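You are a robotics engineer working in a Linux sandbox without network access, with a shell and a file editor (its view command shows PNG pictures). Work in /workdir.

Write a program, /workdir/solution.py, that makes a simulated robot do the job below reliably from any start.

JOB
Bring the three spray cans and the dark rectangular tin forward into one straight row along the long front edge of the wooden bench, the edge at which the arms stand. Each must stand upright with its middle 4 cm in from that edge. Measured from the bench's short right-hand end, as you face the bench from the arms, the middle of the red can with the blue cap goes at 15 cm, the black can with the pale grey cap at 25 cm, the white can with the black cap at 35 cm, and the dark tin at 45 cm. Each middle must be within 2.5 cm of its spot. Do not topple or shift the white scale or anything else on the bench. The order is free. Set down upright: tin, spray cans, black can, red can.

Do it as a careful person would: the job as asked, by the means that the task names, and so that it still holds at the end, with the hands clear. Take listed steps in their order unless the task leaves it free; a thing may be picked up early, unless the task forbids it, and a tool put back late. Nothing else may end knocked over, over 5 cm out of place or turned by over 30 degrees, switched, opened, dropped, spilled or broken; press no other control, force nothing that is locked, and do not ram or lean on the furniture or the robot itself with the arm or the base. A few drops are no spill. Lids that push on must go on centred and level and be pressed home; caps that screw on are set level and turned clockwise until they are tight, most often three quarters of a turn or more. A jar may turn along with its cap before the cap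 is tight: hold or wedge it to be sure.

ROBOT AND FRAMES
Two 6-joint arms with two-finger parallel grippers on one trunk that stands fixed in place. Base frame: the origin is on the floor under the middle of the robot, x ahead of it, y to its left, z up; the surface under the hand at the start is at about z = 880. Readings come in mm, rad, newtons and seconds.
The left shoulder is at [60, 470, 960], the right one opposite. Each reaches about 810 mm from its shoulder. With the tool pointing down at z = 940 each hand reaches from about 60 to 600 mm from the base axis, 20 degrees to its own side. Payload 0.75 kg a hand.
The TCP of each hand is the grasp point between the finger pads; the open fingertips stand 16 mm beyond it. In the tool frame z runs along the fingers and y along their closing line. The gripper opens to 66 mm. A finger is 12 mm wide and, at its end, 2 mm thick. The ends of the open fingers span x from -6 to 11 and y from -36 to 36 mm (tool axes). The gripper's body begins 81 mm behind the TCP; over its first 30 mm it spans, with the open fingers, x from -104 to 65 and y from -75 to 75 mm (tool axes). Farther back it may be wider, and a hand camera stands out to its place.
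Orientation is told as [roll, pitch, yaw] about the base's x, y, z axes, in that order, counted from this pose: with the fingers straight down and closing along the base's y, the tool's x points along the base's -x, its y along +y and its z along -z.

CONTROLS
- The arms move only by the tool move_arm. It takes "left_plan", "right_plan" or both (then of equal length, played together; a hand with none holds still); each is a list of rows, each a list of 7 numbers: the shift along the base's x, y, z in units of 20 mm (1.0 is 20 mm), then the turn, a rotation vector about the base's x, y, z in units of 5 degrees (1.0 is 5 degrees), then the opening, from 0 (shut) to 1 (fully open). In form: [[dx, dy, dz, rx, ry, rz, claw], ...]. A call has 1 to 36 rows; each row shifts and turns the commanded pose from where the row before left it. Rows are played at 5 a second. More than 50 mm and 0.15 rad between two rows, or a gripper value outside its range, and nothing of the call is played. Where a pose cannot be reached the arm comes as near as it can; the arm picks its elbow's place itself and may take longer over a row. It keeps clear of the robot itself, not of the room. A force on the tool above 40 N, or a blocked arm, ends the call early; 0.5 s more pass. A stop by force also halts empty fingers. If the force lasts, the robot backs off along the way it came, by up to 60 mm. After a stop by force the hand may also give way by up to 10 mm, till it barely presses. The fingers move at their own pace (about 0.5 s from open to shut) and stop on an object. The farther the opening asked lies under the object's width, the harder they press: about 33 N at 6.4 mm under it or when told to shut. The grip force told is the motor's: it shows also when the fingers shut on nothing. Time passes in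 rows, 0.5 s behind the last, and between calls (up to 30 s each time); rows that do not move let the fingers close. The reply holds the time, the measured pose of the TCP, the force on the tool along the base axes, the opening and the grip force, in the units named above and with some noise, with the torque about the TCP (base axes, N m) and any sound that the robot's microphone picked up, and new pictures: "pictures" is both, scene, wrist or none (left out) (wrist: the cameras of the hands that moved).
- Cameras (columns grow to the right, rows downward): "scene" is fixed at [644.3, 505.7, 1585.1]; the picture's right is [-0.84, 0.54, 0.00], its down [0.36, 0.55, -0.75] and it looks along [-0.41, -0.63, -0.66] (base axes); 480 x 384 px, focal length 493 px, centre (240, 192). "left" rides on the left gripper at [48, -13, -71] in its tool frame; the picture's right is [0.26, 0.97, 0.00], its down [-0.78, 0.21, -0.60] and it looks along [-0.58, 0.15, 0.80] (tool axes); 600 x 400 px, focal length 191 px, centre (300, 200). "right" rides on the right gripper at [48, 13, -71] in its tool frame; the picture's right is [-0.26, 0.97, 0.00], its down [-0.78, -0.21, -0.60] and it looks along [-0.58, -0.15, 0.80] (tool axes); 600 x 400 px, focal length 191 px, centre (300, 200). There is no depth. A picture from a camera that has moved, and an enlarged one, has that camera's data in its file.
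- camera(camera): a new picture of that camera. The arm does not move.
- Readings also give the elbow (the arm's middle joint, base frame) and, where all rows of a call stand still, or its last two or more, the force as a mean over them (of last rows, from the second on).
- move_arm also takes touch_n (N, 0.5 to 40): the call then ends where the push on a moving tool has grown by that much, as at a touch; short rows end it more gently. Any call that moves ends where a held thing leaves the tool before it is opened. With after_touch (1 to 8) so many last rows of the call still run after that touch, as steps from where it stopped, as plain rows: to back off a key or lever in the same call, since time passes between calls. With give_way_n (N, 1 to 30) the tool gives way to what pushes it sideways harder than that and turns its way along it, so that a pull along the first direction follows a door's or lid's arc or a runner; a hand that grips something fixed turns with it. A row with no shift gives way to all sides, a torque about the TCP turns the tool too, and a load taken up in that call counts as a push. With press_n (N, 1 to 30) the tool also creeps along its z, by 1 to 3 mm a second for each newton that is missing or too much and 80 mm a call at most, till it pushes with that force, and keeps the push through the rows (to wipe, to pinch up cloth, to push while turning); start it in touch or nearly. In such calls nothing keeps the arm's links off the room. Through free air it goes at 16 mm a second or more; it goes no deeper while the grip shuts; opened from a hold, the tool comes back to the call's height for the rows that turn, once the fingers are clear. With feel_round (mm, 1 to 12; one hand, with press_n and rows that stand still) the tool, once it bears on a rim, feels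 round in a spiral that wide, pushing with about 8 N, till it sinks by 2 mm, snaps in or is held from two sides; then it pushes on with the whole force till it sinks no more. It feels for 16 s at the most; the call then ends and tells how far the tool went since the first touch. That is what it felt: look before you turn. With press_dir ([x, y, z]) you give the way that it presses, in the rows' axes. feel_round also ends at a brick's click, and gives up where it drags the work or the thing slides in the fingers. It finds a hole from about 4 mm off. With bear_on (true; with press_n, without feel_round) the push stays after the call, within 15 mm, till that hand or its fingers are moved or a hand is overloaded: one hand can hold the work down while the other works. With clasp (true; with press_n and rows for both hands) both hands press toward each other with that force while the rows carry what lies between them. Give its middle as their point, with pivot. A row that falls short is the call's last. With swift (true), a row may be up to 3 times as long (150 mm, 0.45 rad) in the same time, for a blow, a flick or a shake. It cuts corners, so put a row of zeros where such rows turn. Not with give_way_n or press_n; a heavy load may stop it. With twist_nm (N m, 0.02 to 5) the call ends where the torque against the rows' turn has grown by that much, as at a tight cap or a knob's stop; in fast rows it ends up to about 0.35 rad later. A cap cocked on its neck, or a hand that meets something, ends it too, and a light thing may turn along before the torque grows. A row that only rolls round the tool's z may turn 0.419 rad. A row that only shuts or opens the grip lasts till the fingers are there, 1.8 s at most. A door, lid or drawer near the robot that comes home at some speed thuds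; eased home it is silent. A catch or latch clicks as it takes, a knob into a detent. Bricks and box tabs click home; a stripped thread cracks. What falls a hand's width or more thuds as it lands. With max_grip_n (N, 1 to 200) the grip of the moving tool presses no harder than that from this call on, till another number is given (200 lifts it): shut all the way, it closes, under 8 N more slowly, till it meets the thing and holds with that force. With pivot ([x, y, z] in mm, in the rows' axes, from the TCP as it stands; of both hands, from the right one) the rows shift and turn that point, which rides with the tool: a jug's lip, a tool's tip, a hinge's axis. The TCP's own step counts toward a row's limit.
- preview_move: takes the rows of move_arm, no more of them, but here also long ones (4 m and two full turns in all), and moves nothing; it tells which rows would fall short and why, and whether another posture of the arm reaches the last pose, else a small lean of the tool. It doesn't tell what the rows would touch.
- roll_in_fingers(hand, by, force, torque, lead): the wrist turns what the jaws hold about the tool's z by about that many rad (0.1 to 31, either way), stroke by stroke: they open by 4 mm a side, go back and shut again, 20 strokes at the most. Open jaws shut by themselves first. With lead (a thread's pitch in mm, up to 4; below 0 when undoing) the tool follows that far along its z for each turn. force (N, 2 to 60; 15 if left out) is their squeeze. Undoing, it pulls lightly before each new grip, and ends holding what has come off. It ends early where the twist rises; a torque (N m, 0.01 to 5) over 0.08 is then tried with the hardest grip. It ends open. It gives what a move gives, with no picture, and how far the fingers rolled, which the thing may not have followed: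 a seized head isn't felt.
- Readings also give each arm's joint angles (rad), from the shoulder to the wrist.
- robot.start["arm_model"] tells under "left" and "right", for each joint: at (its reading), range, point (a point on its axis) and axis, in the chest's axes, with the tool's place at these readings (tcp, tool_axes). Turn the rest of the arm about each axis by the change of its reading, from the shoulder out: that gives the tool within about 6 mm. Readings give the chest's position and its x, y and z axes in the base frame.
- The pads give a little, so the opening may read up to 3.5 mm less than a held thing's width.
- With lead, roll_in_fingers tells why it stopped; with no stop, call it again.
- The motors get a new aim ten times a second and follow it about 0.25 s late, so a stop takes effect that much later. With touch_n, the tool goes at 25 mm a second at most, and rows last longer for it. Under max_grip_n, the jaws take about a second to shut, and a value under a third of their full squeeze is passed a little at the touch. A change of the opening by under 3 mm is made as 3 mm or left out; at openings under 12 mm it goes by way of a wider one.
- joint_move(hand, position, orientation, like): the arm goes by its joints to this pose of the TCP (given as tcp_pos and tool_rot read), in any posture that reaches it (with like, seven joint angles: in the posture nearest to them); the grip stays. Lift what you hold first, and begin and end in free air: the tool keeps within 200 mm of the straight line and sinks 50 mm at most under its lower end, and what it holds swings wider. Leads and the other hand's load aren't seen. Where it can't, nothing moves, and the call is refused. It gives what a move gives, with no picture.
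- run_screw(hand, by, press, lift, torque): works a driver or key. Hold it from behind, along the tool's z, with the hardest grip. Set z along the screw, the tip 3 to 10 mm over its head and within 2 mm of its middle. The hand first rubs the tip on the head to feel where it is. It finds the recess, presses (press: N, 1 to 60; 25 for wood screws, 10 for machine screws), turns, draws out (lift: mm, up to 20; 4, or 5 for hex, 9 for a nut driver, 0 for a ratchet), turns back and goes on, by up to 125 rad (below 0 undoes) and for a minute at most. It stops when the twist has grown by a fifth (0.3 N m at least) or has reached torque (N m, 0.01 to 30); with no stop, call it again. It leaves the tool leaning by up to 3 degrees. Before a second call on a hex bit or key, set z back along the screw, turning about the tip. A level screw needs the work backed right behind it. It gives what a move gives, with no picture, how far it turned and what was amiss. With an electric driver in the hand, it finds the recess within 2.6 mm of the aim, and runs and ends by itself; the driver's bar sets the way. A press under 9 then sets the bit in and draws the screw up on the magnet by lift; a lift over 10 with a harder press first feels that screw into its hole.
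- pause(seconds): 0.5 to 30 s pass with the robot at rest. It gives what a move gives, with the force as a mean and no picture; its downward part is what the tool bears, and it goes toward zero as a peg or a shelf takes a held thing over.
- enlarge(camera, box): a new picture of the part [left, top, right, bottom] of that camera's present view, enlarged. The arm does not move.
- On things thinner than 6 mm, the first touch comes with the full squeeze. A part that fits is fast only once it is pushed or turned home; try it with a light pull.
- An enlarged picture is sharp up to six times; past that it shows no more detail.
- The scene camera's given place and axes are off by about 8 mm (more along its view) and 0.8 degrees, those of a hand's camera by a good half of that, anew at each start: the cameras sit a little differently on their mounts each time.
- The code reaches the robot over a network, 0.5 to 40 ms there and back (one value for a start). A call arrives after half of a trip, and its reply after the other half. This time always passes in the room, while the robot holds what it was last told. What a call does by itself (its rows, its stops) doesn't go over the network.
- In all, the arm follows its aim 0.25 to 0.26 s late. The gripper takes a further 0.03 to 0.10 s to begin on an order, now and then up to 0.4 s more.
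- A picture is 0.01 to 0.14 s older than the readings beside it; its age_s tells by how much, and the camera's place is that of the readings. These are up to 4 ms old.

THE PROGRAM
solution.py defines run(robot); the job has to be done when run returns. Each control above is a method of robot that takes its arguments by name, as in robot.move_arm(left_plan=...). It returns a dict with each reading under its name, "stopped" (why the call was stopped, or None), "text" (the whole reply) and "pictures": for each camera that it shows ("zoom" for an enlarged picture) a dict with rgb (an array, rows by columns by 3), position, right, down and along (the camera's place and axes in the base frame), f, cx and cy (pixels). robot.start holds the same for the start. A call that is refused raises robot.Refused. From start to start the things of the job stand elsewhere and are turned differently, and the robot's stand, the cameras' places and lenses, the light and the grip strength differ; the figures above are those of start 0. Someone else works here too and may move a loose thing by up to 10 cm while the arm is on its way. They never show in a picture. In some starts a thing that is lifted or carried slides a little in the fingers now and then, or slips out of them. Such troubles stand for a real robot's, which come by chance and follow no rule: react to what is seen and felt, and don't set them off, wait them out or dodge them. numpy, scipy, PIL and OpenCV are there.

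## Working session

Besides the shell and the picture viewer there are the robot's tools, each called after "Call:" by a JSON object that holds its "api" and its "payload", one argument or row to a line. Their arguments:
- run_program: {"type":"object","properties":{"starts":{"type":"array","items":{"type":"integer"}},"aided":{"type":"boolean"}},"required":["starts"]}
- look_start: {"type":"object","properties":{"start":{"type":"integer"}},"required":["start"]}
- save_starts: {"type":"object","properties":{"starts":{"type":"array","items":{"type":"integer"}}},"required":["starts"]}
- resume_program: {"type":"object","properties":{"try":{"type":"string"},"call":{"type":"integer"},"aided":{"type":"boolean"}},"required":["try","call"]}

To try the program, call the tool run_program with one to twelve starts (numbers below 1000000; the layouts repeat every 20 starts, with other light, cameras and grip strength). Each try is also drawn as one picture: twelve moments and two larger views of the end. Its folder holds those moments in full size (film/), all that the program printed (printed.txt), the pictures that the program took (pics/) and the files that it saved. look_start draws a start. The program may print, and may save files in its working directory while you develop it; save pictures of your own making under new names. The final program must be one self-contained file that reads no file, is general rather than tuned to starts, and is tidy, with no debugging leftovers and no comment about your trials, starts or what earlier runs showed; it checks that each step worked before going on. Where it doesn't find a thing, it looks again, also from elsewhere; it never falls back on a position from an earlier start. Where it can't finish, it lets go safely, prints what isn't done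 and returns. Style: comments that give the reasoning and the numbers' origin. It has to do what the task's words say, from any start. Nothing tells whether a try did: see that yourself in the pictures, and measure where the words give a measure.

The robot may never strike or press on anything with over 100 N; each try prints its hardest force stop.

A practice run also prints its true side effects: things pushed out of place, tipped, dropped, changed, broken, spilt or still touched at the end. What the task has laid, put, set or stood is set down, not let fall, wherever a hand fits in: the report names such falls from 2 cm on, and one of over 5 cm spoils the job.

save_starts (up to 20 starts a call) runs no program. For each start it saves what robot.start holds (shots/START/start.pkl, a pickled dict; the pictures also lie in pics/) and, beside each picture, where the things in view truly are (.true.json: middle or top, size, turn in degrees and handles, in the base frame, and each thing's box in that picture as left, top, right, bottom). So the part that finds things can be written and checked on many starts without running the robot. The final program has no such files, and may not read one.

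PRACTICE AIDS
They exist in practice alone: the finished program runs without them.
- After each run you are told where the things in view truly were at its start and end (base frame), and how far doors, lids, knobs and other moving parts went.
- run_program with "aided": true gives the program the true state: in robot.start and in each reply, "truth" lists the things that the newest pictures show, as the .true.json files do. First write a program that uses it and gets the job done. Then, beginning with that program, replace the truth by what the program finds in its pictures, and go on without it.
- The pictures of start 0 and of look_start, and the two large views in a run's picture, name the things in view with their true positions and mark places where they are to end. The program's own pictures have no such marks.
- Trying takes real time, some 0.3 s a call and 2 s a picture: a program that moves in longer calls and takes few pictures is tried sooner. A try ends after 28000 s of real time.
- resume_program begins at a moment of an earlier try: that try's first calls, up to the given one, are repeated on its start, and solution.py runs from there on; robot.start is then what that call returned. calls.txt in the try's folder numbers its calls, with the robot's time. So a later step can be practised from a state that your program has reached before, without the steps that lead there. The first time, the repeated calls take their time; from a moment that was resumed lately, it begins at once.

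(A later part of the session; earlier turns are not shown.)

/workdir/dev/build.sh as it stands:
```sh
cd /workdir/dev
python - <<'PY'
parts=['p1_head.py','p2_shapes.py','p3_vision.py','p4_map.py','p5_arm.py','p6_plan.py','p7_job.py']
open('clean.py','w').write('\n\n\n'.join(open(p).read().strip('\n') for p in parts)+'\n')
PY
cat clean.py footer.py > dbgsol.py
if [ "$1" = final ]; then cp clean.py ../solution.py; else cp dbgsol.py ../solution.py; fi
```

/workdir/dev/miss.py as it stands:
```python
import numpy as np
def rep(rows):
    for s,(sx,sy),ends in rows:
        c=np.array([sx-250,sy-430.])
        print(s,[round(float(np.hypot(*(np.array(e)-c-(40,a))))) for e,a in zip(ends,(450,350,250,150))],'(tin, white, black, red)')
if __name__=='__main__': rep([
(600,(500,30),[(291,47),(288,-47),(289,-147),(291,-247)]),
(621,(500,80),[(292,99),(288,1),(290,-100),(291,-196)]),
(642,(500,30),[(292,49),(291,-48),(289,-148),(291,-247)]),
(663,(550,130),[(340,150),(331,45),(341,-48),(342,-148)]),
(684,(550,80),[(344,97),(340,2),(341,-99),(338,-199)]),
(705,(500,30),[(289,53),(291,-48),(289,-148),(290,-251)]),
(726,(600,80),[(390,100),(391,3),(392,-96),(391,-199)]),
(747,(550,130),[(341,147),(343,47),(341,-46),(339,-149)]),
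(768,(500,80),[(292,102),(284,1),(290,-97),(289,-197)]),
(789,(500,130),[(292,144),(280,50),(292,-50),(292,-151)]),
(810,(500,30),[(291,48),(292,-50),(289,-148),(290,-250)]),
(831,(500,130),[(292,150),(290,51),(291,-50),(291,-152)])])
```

Call:
{"api": "run_program", "payload": {
  "starts": [3,8,6,17,11,14],
  "aided": true
}}

```text
start 3: the program ran to its end; ended at 200 s after 163 calls; force stops 0; side effects: none; picture: runs/016_start3/film.png
truly, at the start (base frame, mm): chalk line tin middle [433.0, 317.0, 937.0], turned 173.0 degrees; island north edge top [380.0, 850.0, 880.0], turned 90.0 degrees; primer spray can middle [456.0, -62.0, 975.0], turned -89.0 degrees; cutting oil can middle [540.0, -130.0, 970.0], turned 90.0 degrees; leak finder can middle [467.0, -168.0, 965.0], turned 26.0 degrees; scale tare button middle [475.0, 70.0, 919.0], slid to -0.0 (shut 0.0, open 4.0); parts scale middle [550.0, 130.0, 900.0], turned -90.0 degrees
truly, at the end (base frame, mm): chalk line tin middle [340.0, 148.0, 937.0], turned 84.0 degrees; island north edge top [380.0, 850.0, 880.0], turned 90.0 degrees; primer spray can middle [339.0, 51.0, 975.0], turned -88.0 degrees; cutting oil can middle [339.0, -46.0, 970.0], turned 90.0 degrees; leak finder can middle [341.0, -148.0, 965.0], turned 27.0 degrees
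truly, parts that move: scale tare button slides from 0 (shut) to 4 (open) mm: -0 at the start, -0 to -0 on the way, -0 at the end; ground fault reset button slides from 0 (shut) to 4 (open) mm: -0 at the start, -0 to -0 on the way, -0 at the end; ground fault test button slides from 0 (shut) to 4 (open) mm: -0 at the start, -0 to -0 on the way, -0 at the end; fuses drawer slides from 0 (shut) to 270 (open) mm: 0 at the start, 0 to 0 on the way, 0 at the end; test pump lever turns from 0 (shut) to 28 (open) degrees: -0 at the start, -0 to -0 on the way, -0 at the end
test: red can believed 92 mm off
Planning anew: the red can is not where it was.
test: tin believed 58 mm off
Planning anew: the tin is not where it was.
test: white can believed 78 mm off
Planning anew: the white can is not where it was.
test: black can believed 57 mm off
Planning anew: the black can is not where it was.
Done: the red can stands 1 mm from its spot.
Done: the black can stands 2 mm from its spot.
Done: the white can stands 2 mm from its spot.
Done: the tin stands 2 mm from its spot.

start 8: the program ran to its end; ended at 210 s after 169 calls; force stops 0; side effects: none; picture: runs/016_start8/film.png
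truly, at the start (base frame, mm): chalk line tin middle [375.0, 275.0, 937.0], turned -86.0 degrees; primer spray can middle [405.0, -83.0, 975.0], turned 147.0 degrees; cutting oil can middle [490.0, -180.0, 970.0], turned 90.0 degrees; leak finder can middle [429.0, -202.0, 965.0], turned -96.0 degrees; scale tare button middle [425.0, 20.0, 919.0], slid to -0.0 (shut 0.0, open 4.0); parts scale middle [500.0, 80.0, 900.0], turned -90.0 degrees; outlet tester middle [624.0, 280.0, 1020.0], turned -90.0 degrees
truly, at the end (base frame, mm): chalk line tin middle [292.0, 101.0, 937.0], turned -86.0 degrees; island north edge top [330.0, 800.0, 880.0], turned 90.0 degrees; primer spray can middle [290.0, 1.0, 975.0], turned 147.0 degrees; cutting oil can middle [291.0, -97.0, 970.0], turned 90.0 degrees; leak finder can middle [289.0, -198.0, 965.0], turned -97.0 degrees; ground fault test button middle [641.0, 428.0, 1025.0], slid to -0.0 (shut 0.0, open 4.0); ground fault reset button middle [641.0, 392.0, 1025.0], slid to -0.0 (shut 0.0, open 4.0); print button middle [458.0, 755.0, 934.0], slid to -0.0 (shut 0.0, open 4.0); label printer plug middle [636.0, 620.0, 1020.0], turned -90.0 degrees; outlet tester middle [624.0, 280.0, 1020.0], turned -90.0 degrees; label printer cord middle [565.0, 644.0, 918.0]
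truly, parts that move: scale tare button slides from 0 (shut) to 4 (open) mm: -0 at the start, -0 to -0 on the way, -0 at the end; ground fault test button slides from 0 (shut) to 4 (open) mm: -0 at the start, -0 to -0 on the way, -0 at the end; ground fault reset button slides from 0 (shut) to 4 (open) mm: -0 at the start, -0 to -0 on the way, -0 at the end; print button slides from 0 (shut) to 4 (open) mm: -0 at the start, -0 to -0 on the way, -0 at the end; test pump lever turns from 0 (shut) to 28 (open) degrees: -0 at the start, -0 to -0 on the way, -0 at the end
test: red can believed 32 mm off
Planning anew: the red can is not where it was.
test: tin believed 47 mm off
Planning anew: the tin is not where it was.
test: white can believed 47 mm off
Planning anew: the white can is not where it was.
test: black can believed 76 mm off
Planning anew: the black can is not where it was.
Done: the red can stands 1 mm from its spot.
Done: the black can stands 1 mm from its spot.
Done: the white can stands 1 mm from its spot.
Done: the tin stands 1 mm from its spot.

start 6: the program ran to its end; ended at 241 s after 204 calls; force stops 0; side effects: none; picture: runs/016_start6/film.png
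truly, at the start (base frame, mm): chalk line tin middle [490.0, 310.0, 937.0], turned 180.0 degrees; island north edge top [430.0, 800.0, 880.0], turned 90.0 degrees; primer spray can middle [513.0, -68.0, 975.0], turned -150.0 degrees; cutting oil can middle [558.0, -168.0, 970.0], turned -94.0 degrees; leak finder can middle [529.0, -243.0, 965.0], turned -11.0 degrees; scale tare button middle [525.0, 20.0, 919.0], slid to -0.0 (shut 0.0, open 4.0); parts scale middle [600.0, 80.0, 900.0], turned -90.0 degrees
truly, at the end (base frame, mm): chalk line tin middle [391.0, 98.0, 937.0], turned 88.0 degrees; island north edge top [430.0, 800.0, 880.0], turned 90.0 degrees; primer spray can middle [389.0, 1.0, 975.0], turned -150.0 degrees; cutting oil can middle [393.0, -100.0, 970.0], turned -98.0 degrees; leak finder can middle [393.0, -198.0, 965.0], turned -10.0 degrees
truly, parts that move: scale tare button slides from 0 (shut) to 4 (open) mm: -0 at the start, -0 to -0 on the way, -0 at the end; ground fault reset button slides from 0 (shut) to 4 (open) mm: -0 at the start, -0 to -0 on the way, -0 at the end; ground fault test button slides from 0 (shut) to 4 (open) mm: -0 at the start, -0 to -0 on the way, -0 at the end; fuses drawer slides from 0 (shut) to 270 (open) mm: 0 at the start, 0 to 0 on the way, 0 at the end
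test: tin believed 62 mm off
Planning anew: the tin is not where it was.
Planning anew: the tin has slid in the fingers.
test: white can believed 54 mm off
Planning anew: the white can is not where it was.
test: red can believed 45 mm off
Planning anew: the red can is not where it was.
test: black can believed 33 mm off
Planning anew: the black can is not where it was.
Done: the red can stands 3 mm from its spot.
Done: the black can stands 2 mm from its spot.
Done: the white can stands 3 mm from its spot.
Done: the tin stands 2 mm from its spot.

start 17: the program ran to its end; ended at 194 s after 168 calls; force stops 0; side effects: none; picture: runs/016_start17/film.png
truly, at the start (base frame, mm): chalk line tin middle [380.0, 191.0, 937.0], turned 103.0 degrees; primer spray can middle [410.0, -207.0, 975.0], turned -85.0 degrees; cutting oil can middle [490.0, -230.0, 970.0], turned 90.0 degrees; leak finder can middle [415.0, -371.0, 965.0], turned 79.0 degrees; scale tare button middle [425.0, -30.0, 919.0], slid to -0.0 (shut 0.0, open 4.0); parts scale middle [500.0, 30.0, 900.0], turned -90.0 degrees; outlet tester middle [624.0, 230.0, 1020.0], turned -90.0 degrees
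truly, at the end (base frame, mm): chalk line tin middle [290.0, 50.0, 937.0], turned 88.0 degrees; island north edge top [330.0, 750.0, 880.0], turned 90.0 degrees; primer spray can middle [291.0, -48.0, 975.0], turned -85.0 degrees; cutting oil can middle [288.0, -147.0, 970.0], turned 90.0 degrees; leak finder can middle [290.0, -249.0, 965.0], turned 80.0 degrees; print button middle [458.0, 705.0, 934.0], slid to -0.0 (shut 0.0, open 4.0); label printer plug middle [636.0, 570.0, 1020.0], turned -90.0 degrees; label printer cord middle [565.0, 594.0, 918.0]; ground fault test button middle [641.0, 378.0, 1025.0], slid to -0.0 (shut 0.0, open 4.0); ground fault reset button middle [641.0, 342.0, 1025.0], slid to -0.0 (shut 0.0, open 4.0); label printer lid middle [528.0, 750.0, 964.0], turned to -0.0 degrees (shut 0.0, open 95.0)
truly, parts that move: scale tare button slides from 0 (shut) to 4 (open) mm: -0 at the start, -0 to -0 on the way, -0 at the end; ground fault reset button slides from 0 (shut) to 4 (open) mm: -0 at the start, -0 to -0 on the way, -0 at the end; ground fault test button slides from 0 (shut) to 4 (open) mm: -0 at the start, -0 to -0 on the way, -0 at the end; fuses drawer slides from 0 (shut) to 270 (open) mm: 0 at the start, 0 to 0 on the way, 0 at the end; test pump lever turns from 0 (shut) to 28 (open) degrees: -0 at the start, -0 to -0 on the way, -0 at the end; print button slides from 0 (shut) to 4 (open) mm: -0 at the start, -0 to -0 on the way, -0 at the end; label printer lid turns from 0 (shut) to 95 (open) degrees: -0 at the start, -0 to -0 on the way, -0 at the end
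test: tin believed 79 mm off
Planning anew: the tin is not where it was.
test: white can believed 78 mm off
Planning anew: the white can is not where it was.
test: black can believed 88 mm off
Planning anew: the black can is not where it was.
test: red can believed 95 mm off
Planning anew: the red can is not where it was.
Done: the red can stands 1 mm from its spot.
Done: the black can stands 3 mm from its spot.
Done: the white can stands 2 mm from its spot.
Done: the tin stands 1 mm from its spot.

start 11: the program ran to its end; ended at 209 s after 170 calls; force stops 0; side effects: none; picture: runs/016_start11/film.png
truly, at the start (base frame, mm): chalk line tin middle [385.0, 305.0, 937.0], turned -90.0 degrees; primer spray can middle [415.0, -52.0, 975.0], turned -180.0 degrees; cutting oil can middle [482.0, -139.0, 970.0], turned -92.0 degrees; leak finder can middle [440.0, -212.0, 965.0], turned -63.0 degrees; scale tare button middle [425.0, 70.0, 919.0], slid to -0.0 (shut 0.0, open 4.0); parts scale middle [500.0, 130.0, 900.0], turned -90.0 degrees; outlet tester middle [624.0, 330.0, 1020.0], turned -90.0 degrees
truly, at the end (base frame, mm): chalk line tin middle [292.0, 153.0, 937.0], turned -89.0 degrees; island north edge top [330.0, 850.0, 880.0], turned 90.0 degrees; primer spray can middle [291.0, 51.0, 975.0], turned -180.0 degrees; cutting oil can middle [289.0, -48.0, 970.0], turned 8.0 degrees; leak finder can middle [291.0, -152.0, 965.0], turned -63.0 degrees; ground fault test button middle [641.0, 478.0, 1025.0], slid to -0.0 (shut 0.0, open 4.0); ground fault reset button middle [641.0, 442.0, 1025.0], slid to -0.0 (shut 0.0, open 4.0); outlet tester middle [624.0, 330.0, 1020.0], turned -90.0 degrees
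truly, parts that move: scale tare button slides from 0 (shut) to 4 (open) mm: -0 at the start, -0 to -0 on the way, -0 at the end; ground fault reset button slides from 0 (shut) to 4 (open) mm: -0 at the start, -0 to -0 on the way, -0 at the end; ground fault test button slides from 0 (shut) to 4 (open) mm: -0 at the start, -0 to -0 on the way, -0 at the end; fuses drawer slides from 0 (shut) to 270 (open) mm: 0 at the start, 0 to 0 on the way, 0 at the end; test pump lever turns from 0 (shut) to 28 (open) degrees: -0 at the start, -0 to -0 on the way, -0 at the end
test: tin believed 54 mm off
Planning anew: the tin is not where it was.
test: white can believed 95 mm off
Planning anew: the white can is not where it was.
test: red can believed 83 mm off
Planning anew: the red can is not where it was.
test: black can believed 61 mm off
Planning anew: the black can is not where it was.
Done: the red can stands 3 mm from its spot.
Done: the black can stands 1 mm from its spot.
Done: the white can stands 1 mm from its spot.
Done: the tin stands 3 mm from its spot.

start 14: the program ran to its end; ended at 191 s after 168 calls; force stops 0; side effects: none; picture: runs/016_start14/film.png
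truly, at the start (base frame, mm): chalk line tin middle [363.0, 196.0, 937.0], turned 85.0 degrees; primer spray can middle [409.0, -116.0, 975.0], turned -126.0 degrees; cutting oil can middle [486.0, -250.0, 970.0], turned 71.0 degrees; leak finder can middle [414.0, -356.0, 965.0], turned 109.0 degrees; scale tare button middle [425.0, -30.0, 919.0], slid to -0.0 (shut 0.0, open 4.0); parts scale middle [500.0, 30.0, 900.0], turned -90.0 degrees; outlet tester middle [624.0, 230.0, 1020.0], turned -90.0 degrees
truly, at the end (base frame, mm): chalk line tin middle [291.0, 48.0, 937.0], turned 85.0 degrees; island north edge top [330.0, 750.0, 880.0], turned 90.0 degrees; primer spray can middle [289.0, -46.0, 975.0], turned -125.0 degrees; cutting oil can middle [289.0, -147.0, 970.0], turned 87.0 degrees; leak finder can middle [289.0, -250.0, 965.0], turned 108.0 degrees; print button middle [458.0, 705.0, 934.0], slid to -0.0 (shut 0.0, open 4.0); label printer plug middle [636.0, 570.0, 1020.0], turned -90.0 degrees; label printer cord middle [565.0, 594.0, 918.0]; ground fault test button middle [641.0, 378.0, 1025.0], slid to -0.0 (shut 0.0, open 4.0); ground fault reset button middle [641.0, 342.0, 1025.0], slid to -0.0 (shut 0.0, open 4.0)
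truly, parts that move: scale tare button slides from 0 (shut) to 4 (open) mm: -0 at the start, -0 to -0 on the way, -0 at the end; ground fault reset button slides from 0 (shut) to 4 (open) mm: -0 at the start, -0 to -0 on the way, -0 at the end; fuses drawer slides from 0 (shut) to 270 (open) mm: 0 at the start, 0 to 0 on the way, 0 at the end; ground fault test button slides from 0 (shut) to 4 (open) mm: -0 at the start, -0 to -0 on the way, -0 at the end; test pump lever turns from 0 (shut) to 28 (open) degrees: -0 at the start, -0 to -0 on the way, -0 at the end; print button slides from 0 (shut) to 4 (open) mm: -0 at the start, -0 to -0 on the way, -0 at the end
test: tin believed 57 mm off
Planning anew: the tin is not where it was.
test: white can believed 49 mm off
Planning anew: the white can is not where it was.
test: black can believed 58 mm off
Planning anew: the black can is not where it was.
test: red can believed 59 mm off
Planning anew: the red can is not where it was.
Done: the red can stands 0 mm from its spot.
Done: the black can stands 4 mm from its spot.
Done: the white can stands 5 mm from its spot.
Done: the tin stands 2 mm from its spot.
```

```bash
cd /workdir; sh dev/build.sh final; cmp solution.py dev/final_v2.py && echo same; grep -c "test only\|development only\|truth\|pickle" solution.py; rm -rf __pycache__
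```

```text
same
0
```

Call:
{"api": "run_program", "payload": {
  "starts": [24680,31341,48202,55505,67026,70707,88810,903411]
}}

```text
start 24680: the program ran to its end; ended at 166 s after 157 calls; force stops 0; side effects: none; picture: runs/017_start24680/film.png
truly, at the start (base frame, mm): chalk line tin middle [386.0, 230.0, 937.0], turned -94.0 degrees; primer spray can middle [435.0, -127.0, 975.0], turned 173.0 degrees; cutting oil can middle [496.0, -256.0, 970.0], turned -52.0 degrees; leak finder can middle [424.0, -354.0, 965.0], turned -24.0 degrees; scale tare button middle [425.0, -30.0, 919.0], slid to -0.0 (shut 0.0, open 4.0); parts scale middle [500.0, 30.0, 900.0], turned -90.0 degrees; outlet tester middle [624.0, 230.0, 1020.0], turned -90.0 degrees
truly, at the end (base frame, mm): chalk line tin middle [292.0, 49.0, 937.0], turned -94.0 degrees; island north edge top [330.0, 750.0, 880.0], turned 90.0 degrees; primer spray can middle [289.0, -47.0, 975.0], turned 173.0 degrees; cutting oil can middle [289.0, -145.0, 970.0], turned -37.0 degrees; leak finder can middle [288.0, -249.0, 965.0], turned -24.0 degrees; label printer plug middle [636.0, 570.0, 1020.0], turned -90.0 degrees; ground fault test button middle [641.0, 378.0, 1025.0], slid to -0.0 (shut 0.0, open 4.0); label printer cord middle [565.0, 594.0, 918.0]; ground fault reset button middle [641.0, 342.0, 1025.0], slid to -0.0 (shut 0.0, open 4.0)
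truly, parts that move: scale tare button slides from 0 (shut) to 4 (open) mm: -0 at the start, -0 to -0 on the way, -0 at the end; ground fault reset button slides from 0 (shut) to 4 (open) mm: -0 at the start, -0 to -0 on the way, -0 at the end; ground fault test button slides from 0 (shut) to 4 (open) mm: -0 at the start, -0 to -0 on the way, -0 at the end; fuses drawer slides from 0 (shut) to 270 (open) mm: 0 at the start, 0 to 0 on the way, 0 at the end; test pump lever turns from 0 (shut) to 28 (open) degrees: -0 at the start, -0 to -0 on the way, -0 at the end
Done: the red can stands 3 mm from its spot.
Done: the black can stands 4 mm from its spot.
Done: the white can stands 3 mm from its spot.
Done: the tin stands 2 mm from its spot.

start 31341: the program ran to its end; ended at 183 s after 163 calls; force stops 0; side effects: none; picture: runs/017_start31341/film.png
truly, at the start (base frame, mm): chalk line tin middle [381.0, 250.0, 937.0], turned -100.0 degrees; primer spray can middle [440.0, -72.0, 975.0], turned -134.0 degrees; cutting oil can middle [487.0, -198.0, 970.0], turned -119.0 degrees; leak finder can middle [411.0, -254.0, 965.0], turned 12.0 degrees; scale tare button middle [425.0, 20.0, 919.0], slid to -0.0 (shut 0.0, open 4.0); parts scale middle [500.0, 80.0, 900.0], turned -90.0 degrees; outlet tester middle [624.0, 280.0, 1020.0], turned -90.0 degrees
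truly, at the end (base frame, mm): chalk line tin middle [291.0, 100.0, 937.0], turned -84.0 degrees; island north edge top [330.0, 800.0, 880.0], turned 90.0 degrees; primer spray can middle [292.0, 3.0, 975.0], turned -134.0 degrees; cutting oil can middle [292.0, -101.0, 970.0], turned -119.0 degrees; leak finder can middle [293.0, -198.0, 965.0], turned 12.0 degrees; ground fault test button middle [641.0, 428.0, 1025.0], slid to -0.0 (shut 0.0, open 4.0); ground fault reset button middle [641.0, 392.0, 1025.0], slid to -0.0 (shut 0.0, open 4.0); label printer cord middle [565.0, 644.0, 918.0]; outlet tester middle [624.0, 280.0, 1020.0], turned -90.0 degrees
truly, parts that move: scale tare button slides from 0 (shut) to 4 (open) mm: -0 at the start, -0 to -0 on the way, -0 at the end; ground fault test button slides from 0 (shut) to 4 (open) mm: -0 at the start, -0 to -0 on the way, -0 at the end; ground fault reset button slides from 0 (shut) to 4 (open) mm: -0 at the start, -0 to -0 on the way, -0 at the end; print button slides from 0 (shut) to 4 (open) mm: -0 at the start, -0 to -0 on the way, -0 at the end; fuses drawer slides from 0 (shut) to 270 (open) mm: 0 at the start, 0 to 0 on the way, 0 at the end; test pump lever turns from 0 (shut) to 28 (open) degrees: -0 at the start, -0 to -0 on the way, -0 at the end
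Done: the red can stands 3 mm from its spot.
Done: the black can stands 1 mm from its spot.
Done: the white can stands 4 mm from its spot.
Done: the tin stands 2 mm from its spot.

start 48202: the program ran to its end; ended at 171 s after 156 calls; force stops 0; side effects: none; picture: runs/017_start48202/film.png
truly, at the start (base frame, mm): chalk line tin middle [364.0, 226.0, 937.0], turned 88.0 degrees; primer spray can middle [402.0, -174.0, 975.0], turned 77.0 degrees; cutting oil can middle [480.0, -261.0, 970.0], turned -161.0 degrees; leak finder can middle [402.0, -337.0, 965.0], turned -77.0 degrees; scale tare button middle [425.0, -30.0, 919.0], slid to -0.0 (shut 0.0, open 4.0); parts scale middle [500.0, 30.0, 900.0], turned -90.0 degrees; outlet tester middle [624.0, 230.0, 1020.0], turned -90.0 degrees
truly, at the end (base frame, mm): chalk line tin middle [290.0, 49.0, 937.0], turned 88.0 degrees; island north edge top [330.0, 750.0, 880.0], turned 90.0 degrees; primer spray can middle [291.0, -46.0, 975.0], turned 77.0 degrees; cutting oil can middle [292.0, -149.0, 970.0], turned -161.0 degrees; leak finder can middle [290.0, -249.0, 965.0], turned -77.0 degrees; print button middle [458.0, 705.0, 934.0], slid to -0.0 (shut 0.0, open 4.0); label printer plug middle [636.0, 570.0, 1020.0], turned -90.0 degrees; ground fault test button middle [641.0, 378.0, 1025.0], slid to -0.0 (shut 0.0, open 4.0); ground fault reset button middle [641.0, 342.0, 1025.0], slid to -0.0 (shut 0.0, open 4.0)
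truly, parts that move: scale tare button slides from 0 (shut) to 4 (open) mm: -0 at the start, -0 to -0 on the way, -0 at the end; ground fault reset button slides from 0 (shut) to 4 (open) mm: -0 at the start, -0 to -0 on the way, -0 at the end; ground fault test button slides from 0 (shut) to 4 (open) mm: -0 at the start, -0 to -0 on the way, -0 at the end; fuses drawer slides from 0 (shut) to 270 (open) mm: 0 at the start, 0 to 0 on the way, 0 at the end; test pump lever turns from 0 (shut) to 28 (open) degrees: -0 at the start, -0 to -0 on the way, -0 at the end; print button slides from 0 (shut) to 4 (open) mm: -0 at the start, -0 to -0 on the way, -0 at the end
Done: the red can stands 1 mm from its spot.
Done: the black can stands 2 mm from its spot.
Done: the white can stands 3 mm from its spot.
Done: the tin stands 1 mm from its spot.

start 55505: the program ran to its end; ended at 219 s after 203 calls; force stops 0; side effects: none; picture: runs/017_start55505/film.png
truly, at the start (base frame, mm): chalk line tin middle [396.0, 179.0, 937.0], turned -84.0 degrees; primer spray can middle [400.0, -121.0, 975.0], turned 133.0 degrees; cutting oil can middle [485.0, -197.0, 970.0], turned 88.0 degrees; leak finder can middle [421.0, -325.0, 965.0], turned -30.0 degrees; scale tare button middle [425.0, -30.0, 919.0], slid to -0.0 (shut 0.0, open 4.0); parts scale middle [500.0, 30.0, 900.0], turned -90.0 degrees; outlet tester middle [624.0, 230.0, 1020.0], turned -90.0 degrees
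truly, at the end (base frame, mm): chalk line tin middle [291.0, 47.0, 937.0], turned -95.0 degrees; island north edge top [330.0, 750.0, 880.0], turned 90.0 degrees; primer spray can middle [289.0, -51.0, 975.0], turned 128.0 degrees; cutting oil can middle [290.0, -148.0, 970.0], turned 88.0 degrees; leak finder can middle [291.0, -248.0, 965.0], turned -30.0 degrees; print button middle [458.0, 705.0, 934.0], slid to -0.0 (shut 0.0, open 4.0); label printer plug middle [636.0, 570.0, 1020.0], turned -90.0 degrees; ground fault test button middle [641.0, 378.0, 1025.0], slid to -0.0 (shut 0.0, open 4.0); label printer cord middle [565.0, 594.0, 918.0]; ground fault reset button middle [641.0, 342.0, 1025.0], slid to -0.0 (shut 0.0, open 4.0)
truly, parts that move: scale tare button slides from 0 (shut) to 4 (open) mm: -0 at the start, -0 to -0 on the way, -0 at the end; ground fault reset button slides from 0 (shut) to 4 (open) mm: -0 at the start, -0 to -0 on the way, -0 at the end; ground fault test button slides from 0 (shut) to 4 (open) mm: -0 at the start, -0 to -0 on the way, -0 at the end; fuses drawer slides from 0 (shut) to 270 (open) mm: 0 at the start, 0 to 0 on the way, 0 at the end; test pump lever turns from 0 (shut) to 28 (open) degrees: -0 at the start, -0 to -0 on the way, -0 at the end; print button slides from 0 (shut) to 4 (open) mm: -0 at the start, -0 to -0 on the way, -0 at the end
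Planning anew: the tin has slid in the fingers.
Planning anew: the red can has slid in the fingers.
Done: the red can stands 1 mm from its spot.
Done: the black can stands 1 mm from its spot.
Done: the white can stands 1 mm from its spot.
Done: the tin stands 2 mm from its spot.

start 67026: the program ran to its end; ended at 187 s after 166 calls; force stops 0; side effects: none; picture: runs/017_start67026/film.png
truly, at the start (base frame, mm): chalk line tin middle [490.0, 310.0, 937.0], turned 180.0 degrees; island north edge top [430.0, 800.0, 880.0], turned 90.0 degrees; primer spray can middle [513.0, -68.0, 975.0], turned -150.0 degrees; cutting oil can middle [558.0, -168.0, 970.0], turned -94.0 degrees; leak finder can middle [529.0, -243.0, 965.0], turned -11.0 degrees; print button middle [558.0, 755.0, 934.0], slid to -0.0 (shut 0.0, open 4.0); label printer lid middle [628.0, 800.0, 964.0], turned to -0.0 degrees (shut 0.0, open 95.0); label printer middle [578.0, 800.0, 920.0], turned -90.0 degrees; scale tare button middle [525.0, 20.0, 919.0], slid to -0.0 (shut 0.0, open 4.0); label printer cord middle [665.0, 644.0, 918.0]; new label tape cassette middle [550.0, 935.0, 890.0], turned -90.0 degrees; moisture meter middle [423.0, 1000.0, 894.0], turned -180.0 degrees; label printer plug middle [736.0, 620.0, 1020.0], turned -90.0 degrees; parts scale middle [600.0, 80.0, 900.0], turned -90.0 degrees; d cell middle [550.0, 1030.0, 910.0], turned -90.0 degrees
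truly, at the end (base frame, mm): chalk line tin middle [391.0, 100.0, 937.0], turned 90.0 degrees; island north edge top [430.0, 800.0, 880.0], turned 90.0 degrees; primer spray can middle [389.0, -2.0, 975.0], turned -151.0 degrees; cutting oil can middle [391.0, -97.0, 970.0], turned -94.0 degrees; leak finder can middle [392.0, -198.0, 965.0], turned -11.0 degrees
truly, parts that move: print button slides from 0 (shut) to 4 (open) mm: -0 at the start, -0 to -0 on the way, -0 at the end; label printer lid turns from 0 (shut) to 95 (open) degrees: -0 at the start, -0 to -0 on the way, -0 at the end; scale tare button slides from 0 (shut) to 4 (open) mm: -0 at the start, -0 to -0 on the way, -0 at the end; ground fault reset button slides from 0 (shut) to 4 (open) mm: -0 at the start, -0 to -0 on the way, -0 at the end; ground fault test button slides from 0 (shut) to 4 (open) mm: -0 at the start, -0 to -0 on the way, -0 at the end; fuses drawer slides from 0 (shut) to 270 (open) mm: 0 at the start, 0 to 0 on the way, 0 at the end
Done: the red can stands 2 mm from its spot.
Done: the black can stands 4 mm from its spot.
Done: the white can stands 2 mm from its spot.
Done: the tin stands 2 mm from its spot.

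start 70707: the program ran to its end; ended at 174 s after 159 calls; force stops 0; side effects: none; picture: runs/017_start70707/film.png
truly, at the start (base frame, mm): chalk line tin middle [433.0, 293.0, 937.0], turned 101.0 degrees; primer spray can middle [469.0, -11.0, 975.0], turned 5.0 degrees; cutting oil can middle [498.0, -130.0, 970.0], turned 176.0 degrees; leak finder can middle [469.0, -253.0, 965.0], turned 124.0 degrees; scale tare button middle [475.0, 70.0, 919.0], slid to -0.0 (shut 0.0, open 4.0); parts scale middle [550.0, 130.0, 900.0], turned -90.0 degrees
truly, at the end (base frame, mm): chalk line tin middle [341.0, 149.0, 937.0], turned 85.0 degrees; island north edge top [380.0, 850.0, 880.0], turned 90.0 degrees; primer spray can middle [344.0, 46.0, 975.0], turned 5.0 degrees; cutting oil can middle [343.0, -47.0, 970.0], turned -169.0 degrees; leak finder can middle [341.0, -149.0, 965.0], turned 123.0 degrees
truly, parts that move: scale tare button slides from 0 (shut) to 4 (open) mm: -0 at the start, -0 to -0 on the way, -0 at the end; ground fault reset button slides from 0 (shut) to 4 (open) mm: -0 at the start, -0 to -0 on the way, -0 at the end; ground fault test button slides from 0 (shut) to 4 (open) mm: -0 at the start, -0 to -0 on the way, -0 at the end; fuses drawer slides from 0 (shut) to 270 (open) mm: 0 at the start, 0 to 0 on the way, 0 at the end
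Done: the red can stands 1 mm from its spot.
Done: the black can stands 4 mm from its spot.
Done: the white can stands 6 mm from its spot.
Done: the tin stands 1 mm from its spot.

start 88810: the program ran to its end; ended at 178 s after 162 calls; force stops 0; side effects: none; picture: runs/017_start88810/film.png
truly, at the start (base frame, mm): chalk line tin middle [404.0, 191.0, 937.0], turned -100.0 degrees; primer spray can middle [412.0, -163.0, 975.0], turned -55.0 degrees; cutting oil can middle [477.0, -252.0, 970.0], turned -5.0 degrees; leak finder can middle [441.0, -381.0, 965.0], turned -112.0 degrees; scale tare button middle [425.0, -30.0, 919.0], slid to -0.0 (shut 0.0, open 4.0); parts scale middle [500.0, 30.0, 900.0], turned -90.0 degrees; outlet tester middle [624.0, 230.0, 1020.0], turned -90.0 degrees
truly, at the end (base frame, mm): chalk line tin middle [292.0, 47.0, 937.0], turned -84.0 degrees; island north edge top [330.0, 750.0, 880.0], turned 90.0 degrees; primer spray can middle [294.0, -47.0, 975.0], turned -55.0 degrees; cutting oil can middle [294.0, -149.0, 970.0], turned -5.0 degrees; leak finder can middle [291.0, -247.0, 965.0], turned -111.0 degrees; ground fault test button middle [641.0, 378.0, 1025.0], slid to -0.0 (shut 0.0, open 4.0); label printer cord middle [565.0, 594.0, 918.0]; ground fault reset button middle [641.0, 342.0, 1025.0], slid to -0.0 (shut 0.0, open 4.0)
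truly, parts that move: scale tare button slides from 0 (shut) to 4 (open) mm: -0 at the start, -0 to -0 on the way, -0 at the end; ground fault reset button slides from 0 (shut) to 4 (open) mm: -0 at the start, -0 to -0 on the way, -0 at the end; fuses drawer slides from 0 (shut) to 270 (open) mm: 0 at the start, 0 to 0 on the way, 0 at the end; ground fault test button slides from 0 (shut) to 4 (open) mm: -0 at the start, -0 to -0 on the way, -0 at the end; test pump lever turns from 0 (shut) to 28 (open) degrees: -0 at the start, -0 to -0 on the way, -0 at the end
Done: the red can stands 2 mm from its spot.
Done: the black can stands 3 mm from its spot.
Done: the white can stands 5 mm from its spot.
Done: the tin stands 1 mm from its spot.

start 903411: the program ran to its end; ended at 181 s after 159 calls; force stops 0; side effects: none; picture: runs/017_start903411/film.png
truly, at the start (base frame, mm): chalk line tin middle [385.0, 305.0, 937.0], turned -90.0 degrees; primer spray can middle [415.0, -52.0, 975.0], turned -180.0 degrees; cutting oil can middle [482.0, -139.0, 970.0], turned -92.0 degrees; leak finder can middle [440.0, -212.0, 965.0], turned -63.0 degrees; scale tare button middle [425.0, 70.0, 919.0], slid to -0.0 (shut 0.0, open 4.0); parts scale middle [500.0, 130.0, 900.0], turned -90.0 degrees; outlet tester middle [624.0, 330.0, 1020.0], turned -90.0 degrees
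truly, at the end (base frame, mm): chalk line tin middle [293.0, 148.0, 937.0], turned -90.0 degrees; island north edge top [330.0, 850.0, 880.0], turned 90.0 degrees; primer spray can middle [289.0, 50.0, 975.0], turned 175.0 degrees; cutting oil can middle [290.0, -46.0, 970.0], turned -17.0 degrees; leak finder can middle [291.0, -147.0, 965.0], turned -62.0 degrees; ground fault reset button middle [641.0, 442.0, 1025.0], slid to -0.0 (shut 0.0, open 4.0); outlet tester middle [624.0, 330.0, 1020.0], turned -90.0 degrees; ground fault test button middle [641.0, 478.0, 1025.0], slid to -0.0 (shut 0.0, open 4.0)
truly, parts that move: scale tare button slides from 0 (shut) to 4 (open) mm: -0 at the start, -0 to -0 on the way, -0 at the end; ground fault reset button slides from 0 (shut) to 4 (open) mm: -0 at the start, -0 to -0 on the way, -0 at the end; ground fault test button slides from 0 (shut) to 4 (open) mm: -0 at the start, -0 to -0 on the way, -0 at the end; fuses drawer slides from 0 (shut) to 270 (open) mm: 0 at the start, 0 to 0 on the way, 0 at the end; test pump lever turns from 0 (shut) to 28 (open) degrees: -0 at the start, -0 to -0 on the way, -0 at the end
Done: the red can stands 3 mm from its spot.
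Done: the black can stands 4 mm from its spot.
Done: the white can stands 2 mm from its spot.
Done: the tin stands 2 mm from its spot.
```

```bash
cd /workdir/dev; python - <<'EOF'
from miss import rep
rep([
(24680,(500,30),[(292,49),(289,-47),(289,-145),(288,-249)]),
(31341,(500,80),[(291,100),(292,3),(292,-101),(293,-198)]),
(48202,(500,30),[(290,49),(291,-46),(292,-149),(290,-249)]),
(55505,(500,30),[(291,47),(289,-51),(290,-148),(291,-248)]),
(67026,(600,80),[(391,100),(389,-2),(391,-97),(392,-198)]),
(70707,(550,130),[(341,149),(344,46),(343,-47),(341,-149)]),
(88810,(500,30),[(292,47),(294,-47),(294,-149),(291,-247)]),
(903411,(500,130),[(293,148),(289,50),(290,-46),(291,-147)])])
EOF
cd ..; grep -c "slid" runs/015_*/printed.txt runs/017_*/printed.txt | grep -v ":0"; grep -h "Planning" runs/015_*/printed.txt runs/017_*/printed.txt | sort | uniq -c; cmp solution.py runs/017_start55505/solution.py && cmp solution.py runs/015_start852/solution.py && echo "final file is the tested one"
```

```text
24680 [2, 3, 5, 2] (tin, white, black, red)
31341 [1, 4, 2, 4] (tin, white, black, red)
48202 [1, 4, 2, 1] (tin, white, black, red)
55505 [3, 1, 2, 2] (tin, white, black, red)
67026 [1, 2, 3, 3] (tin, white, black, red)
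70707 [1, 6, 4, 1] (tin, white, black, red)
88810 [4, 5, 4, 3] (tin, white, black, red)
903411 [4, 1, 4, 3] (tin, white, black, red)
runs/015_start1264/printed.txt:1
runs/015_start957/printed.txt:1
runs/015_start978/printed.txt:2
runs/017_start55505/printed.txt:2
      3 Planning anew: the red can has slid in the fingers.
      3 Planning anew: the tin has slid in the fingers.
final file is the tested one
```

View /workdir/runs/017_start55505/film.png

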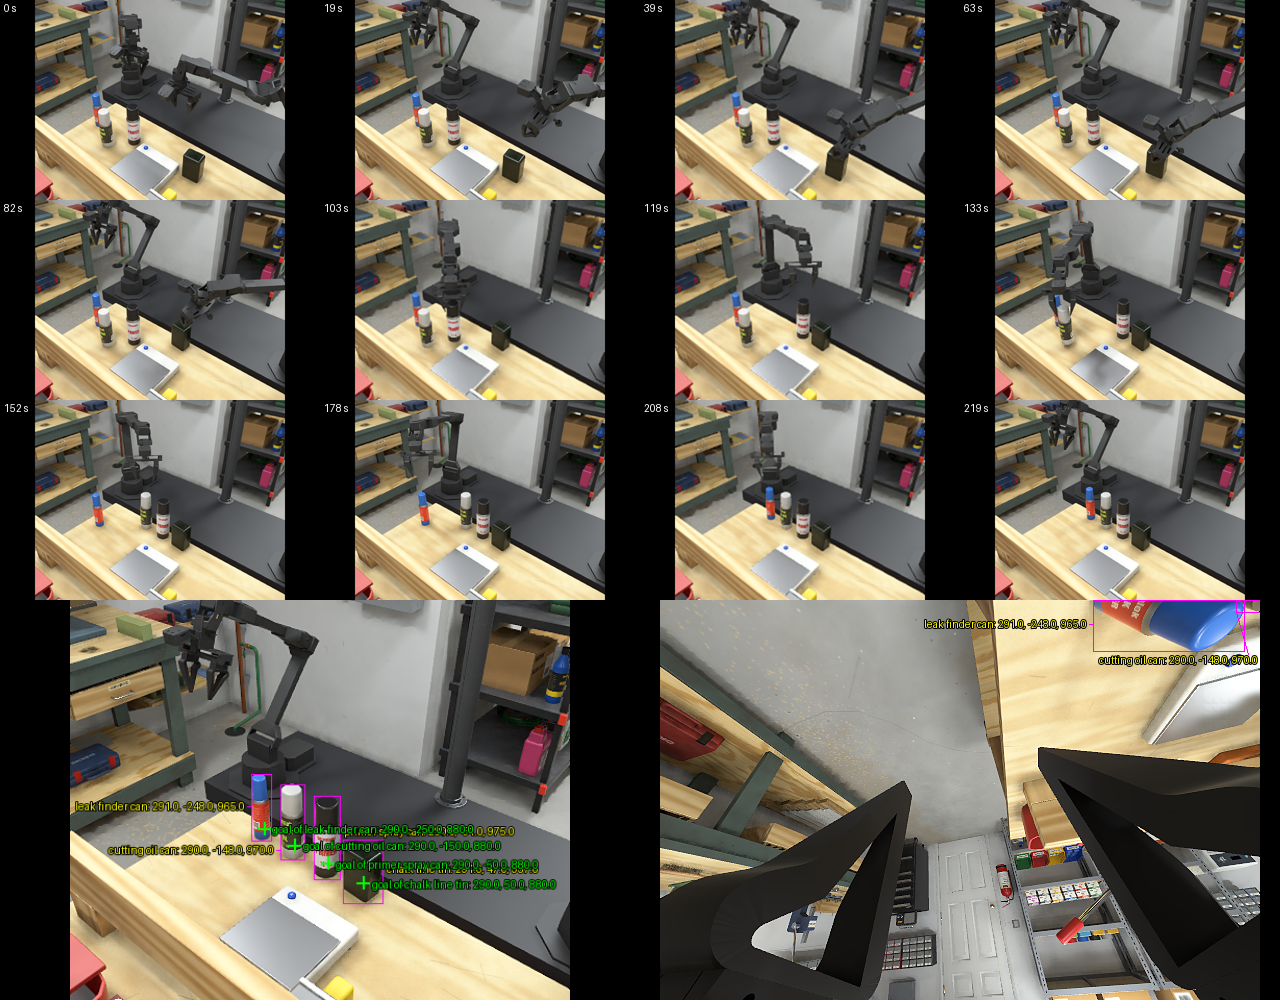

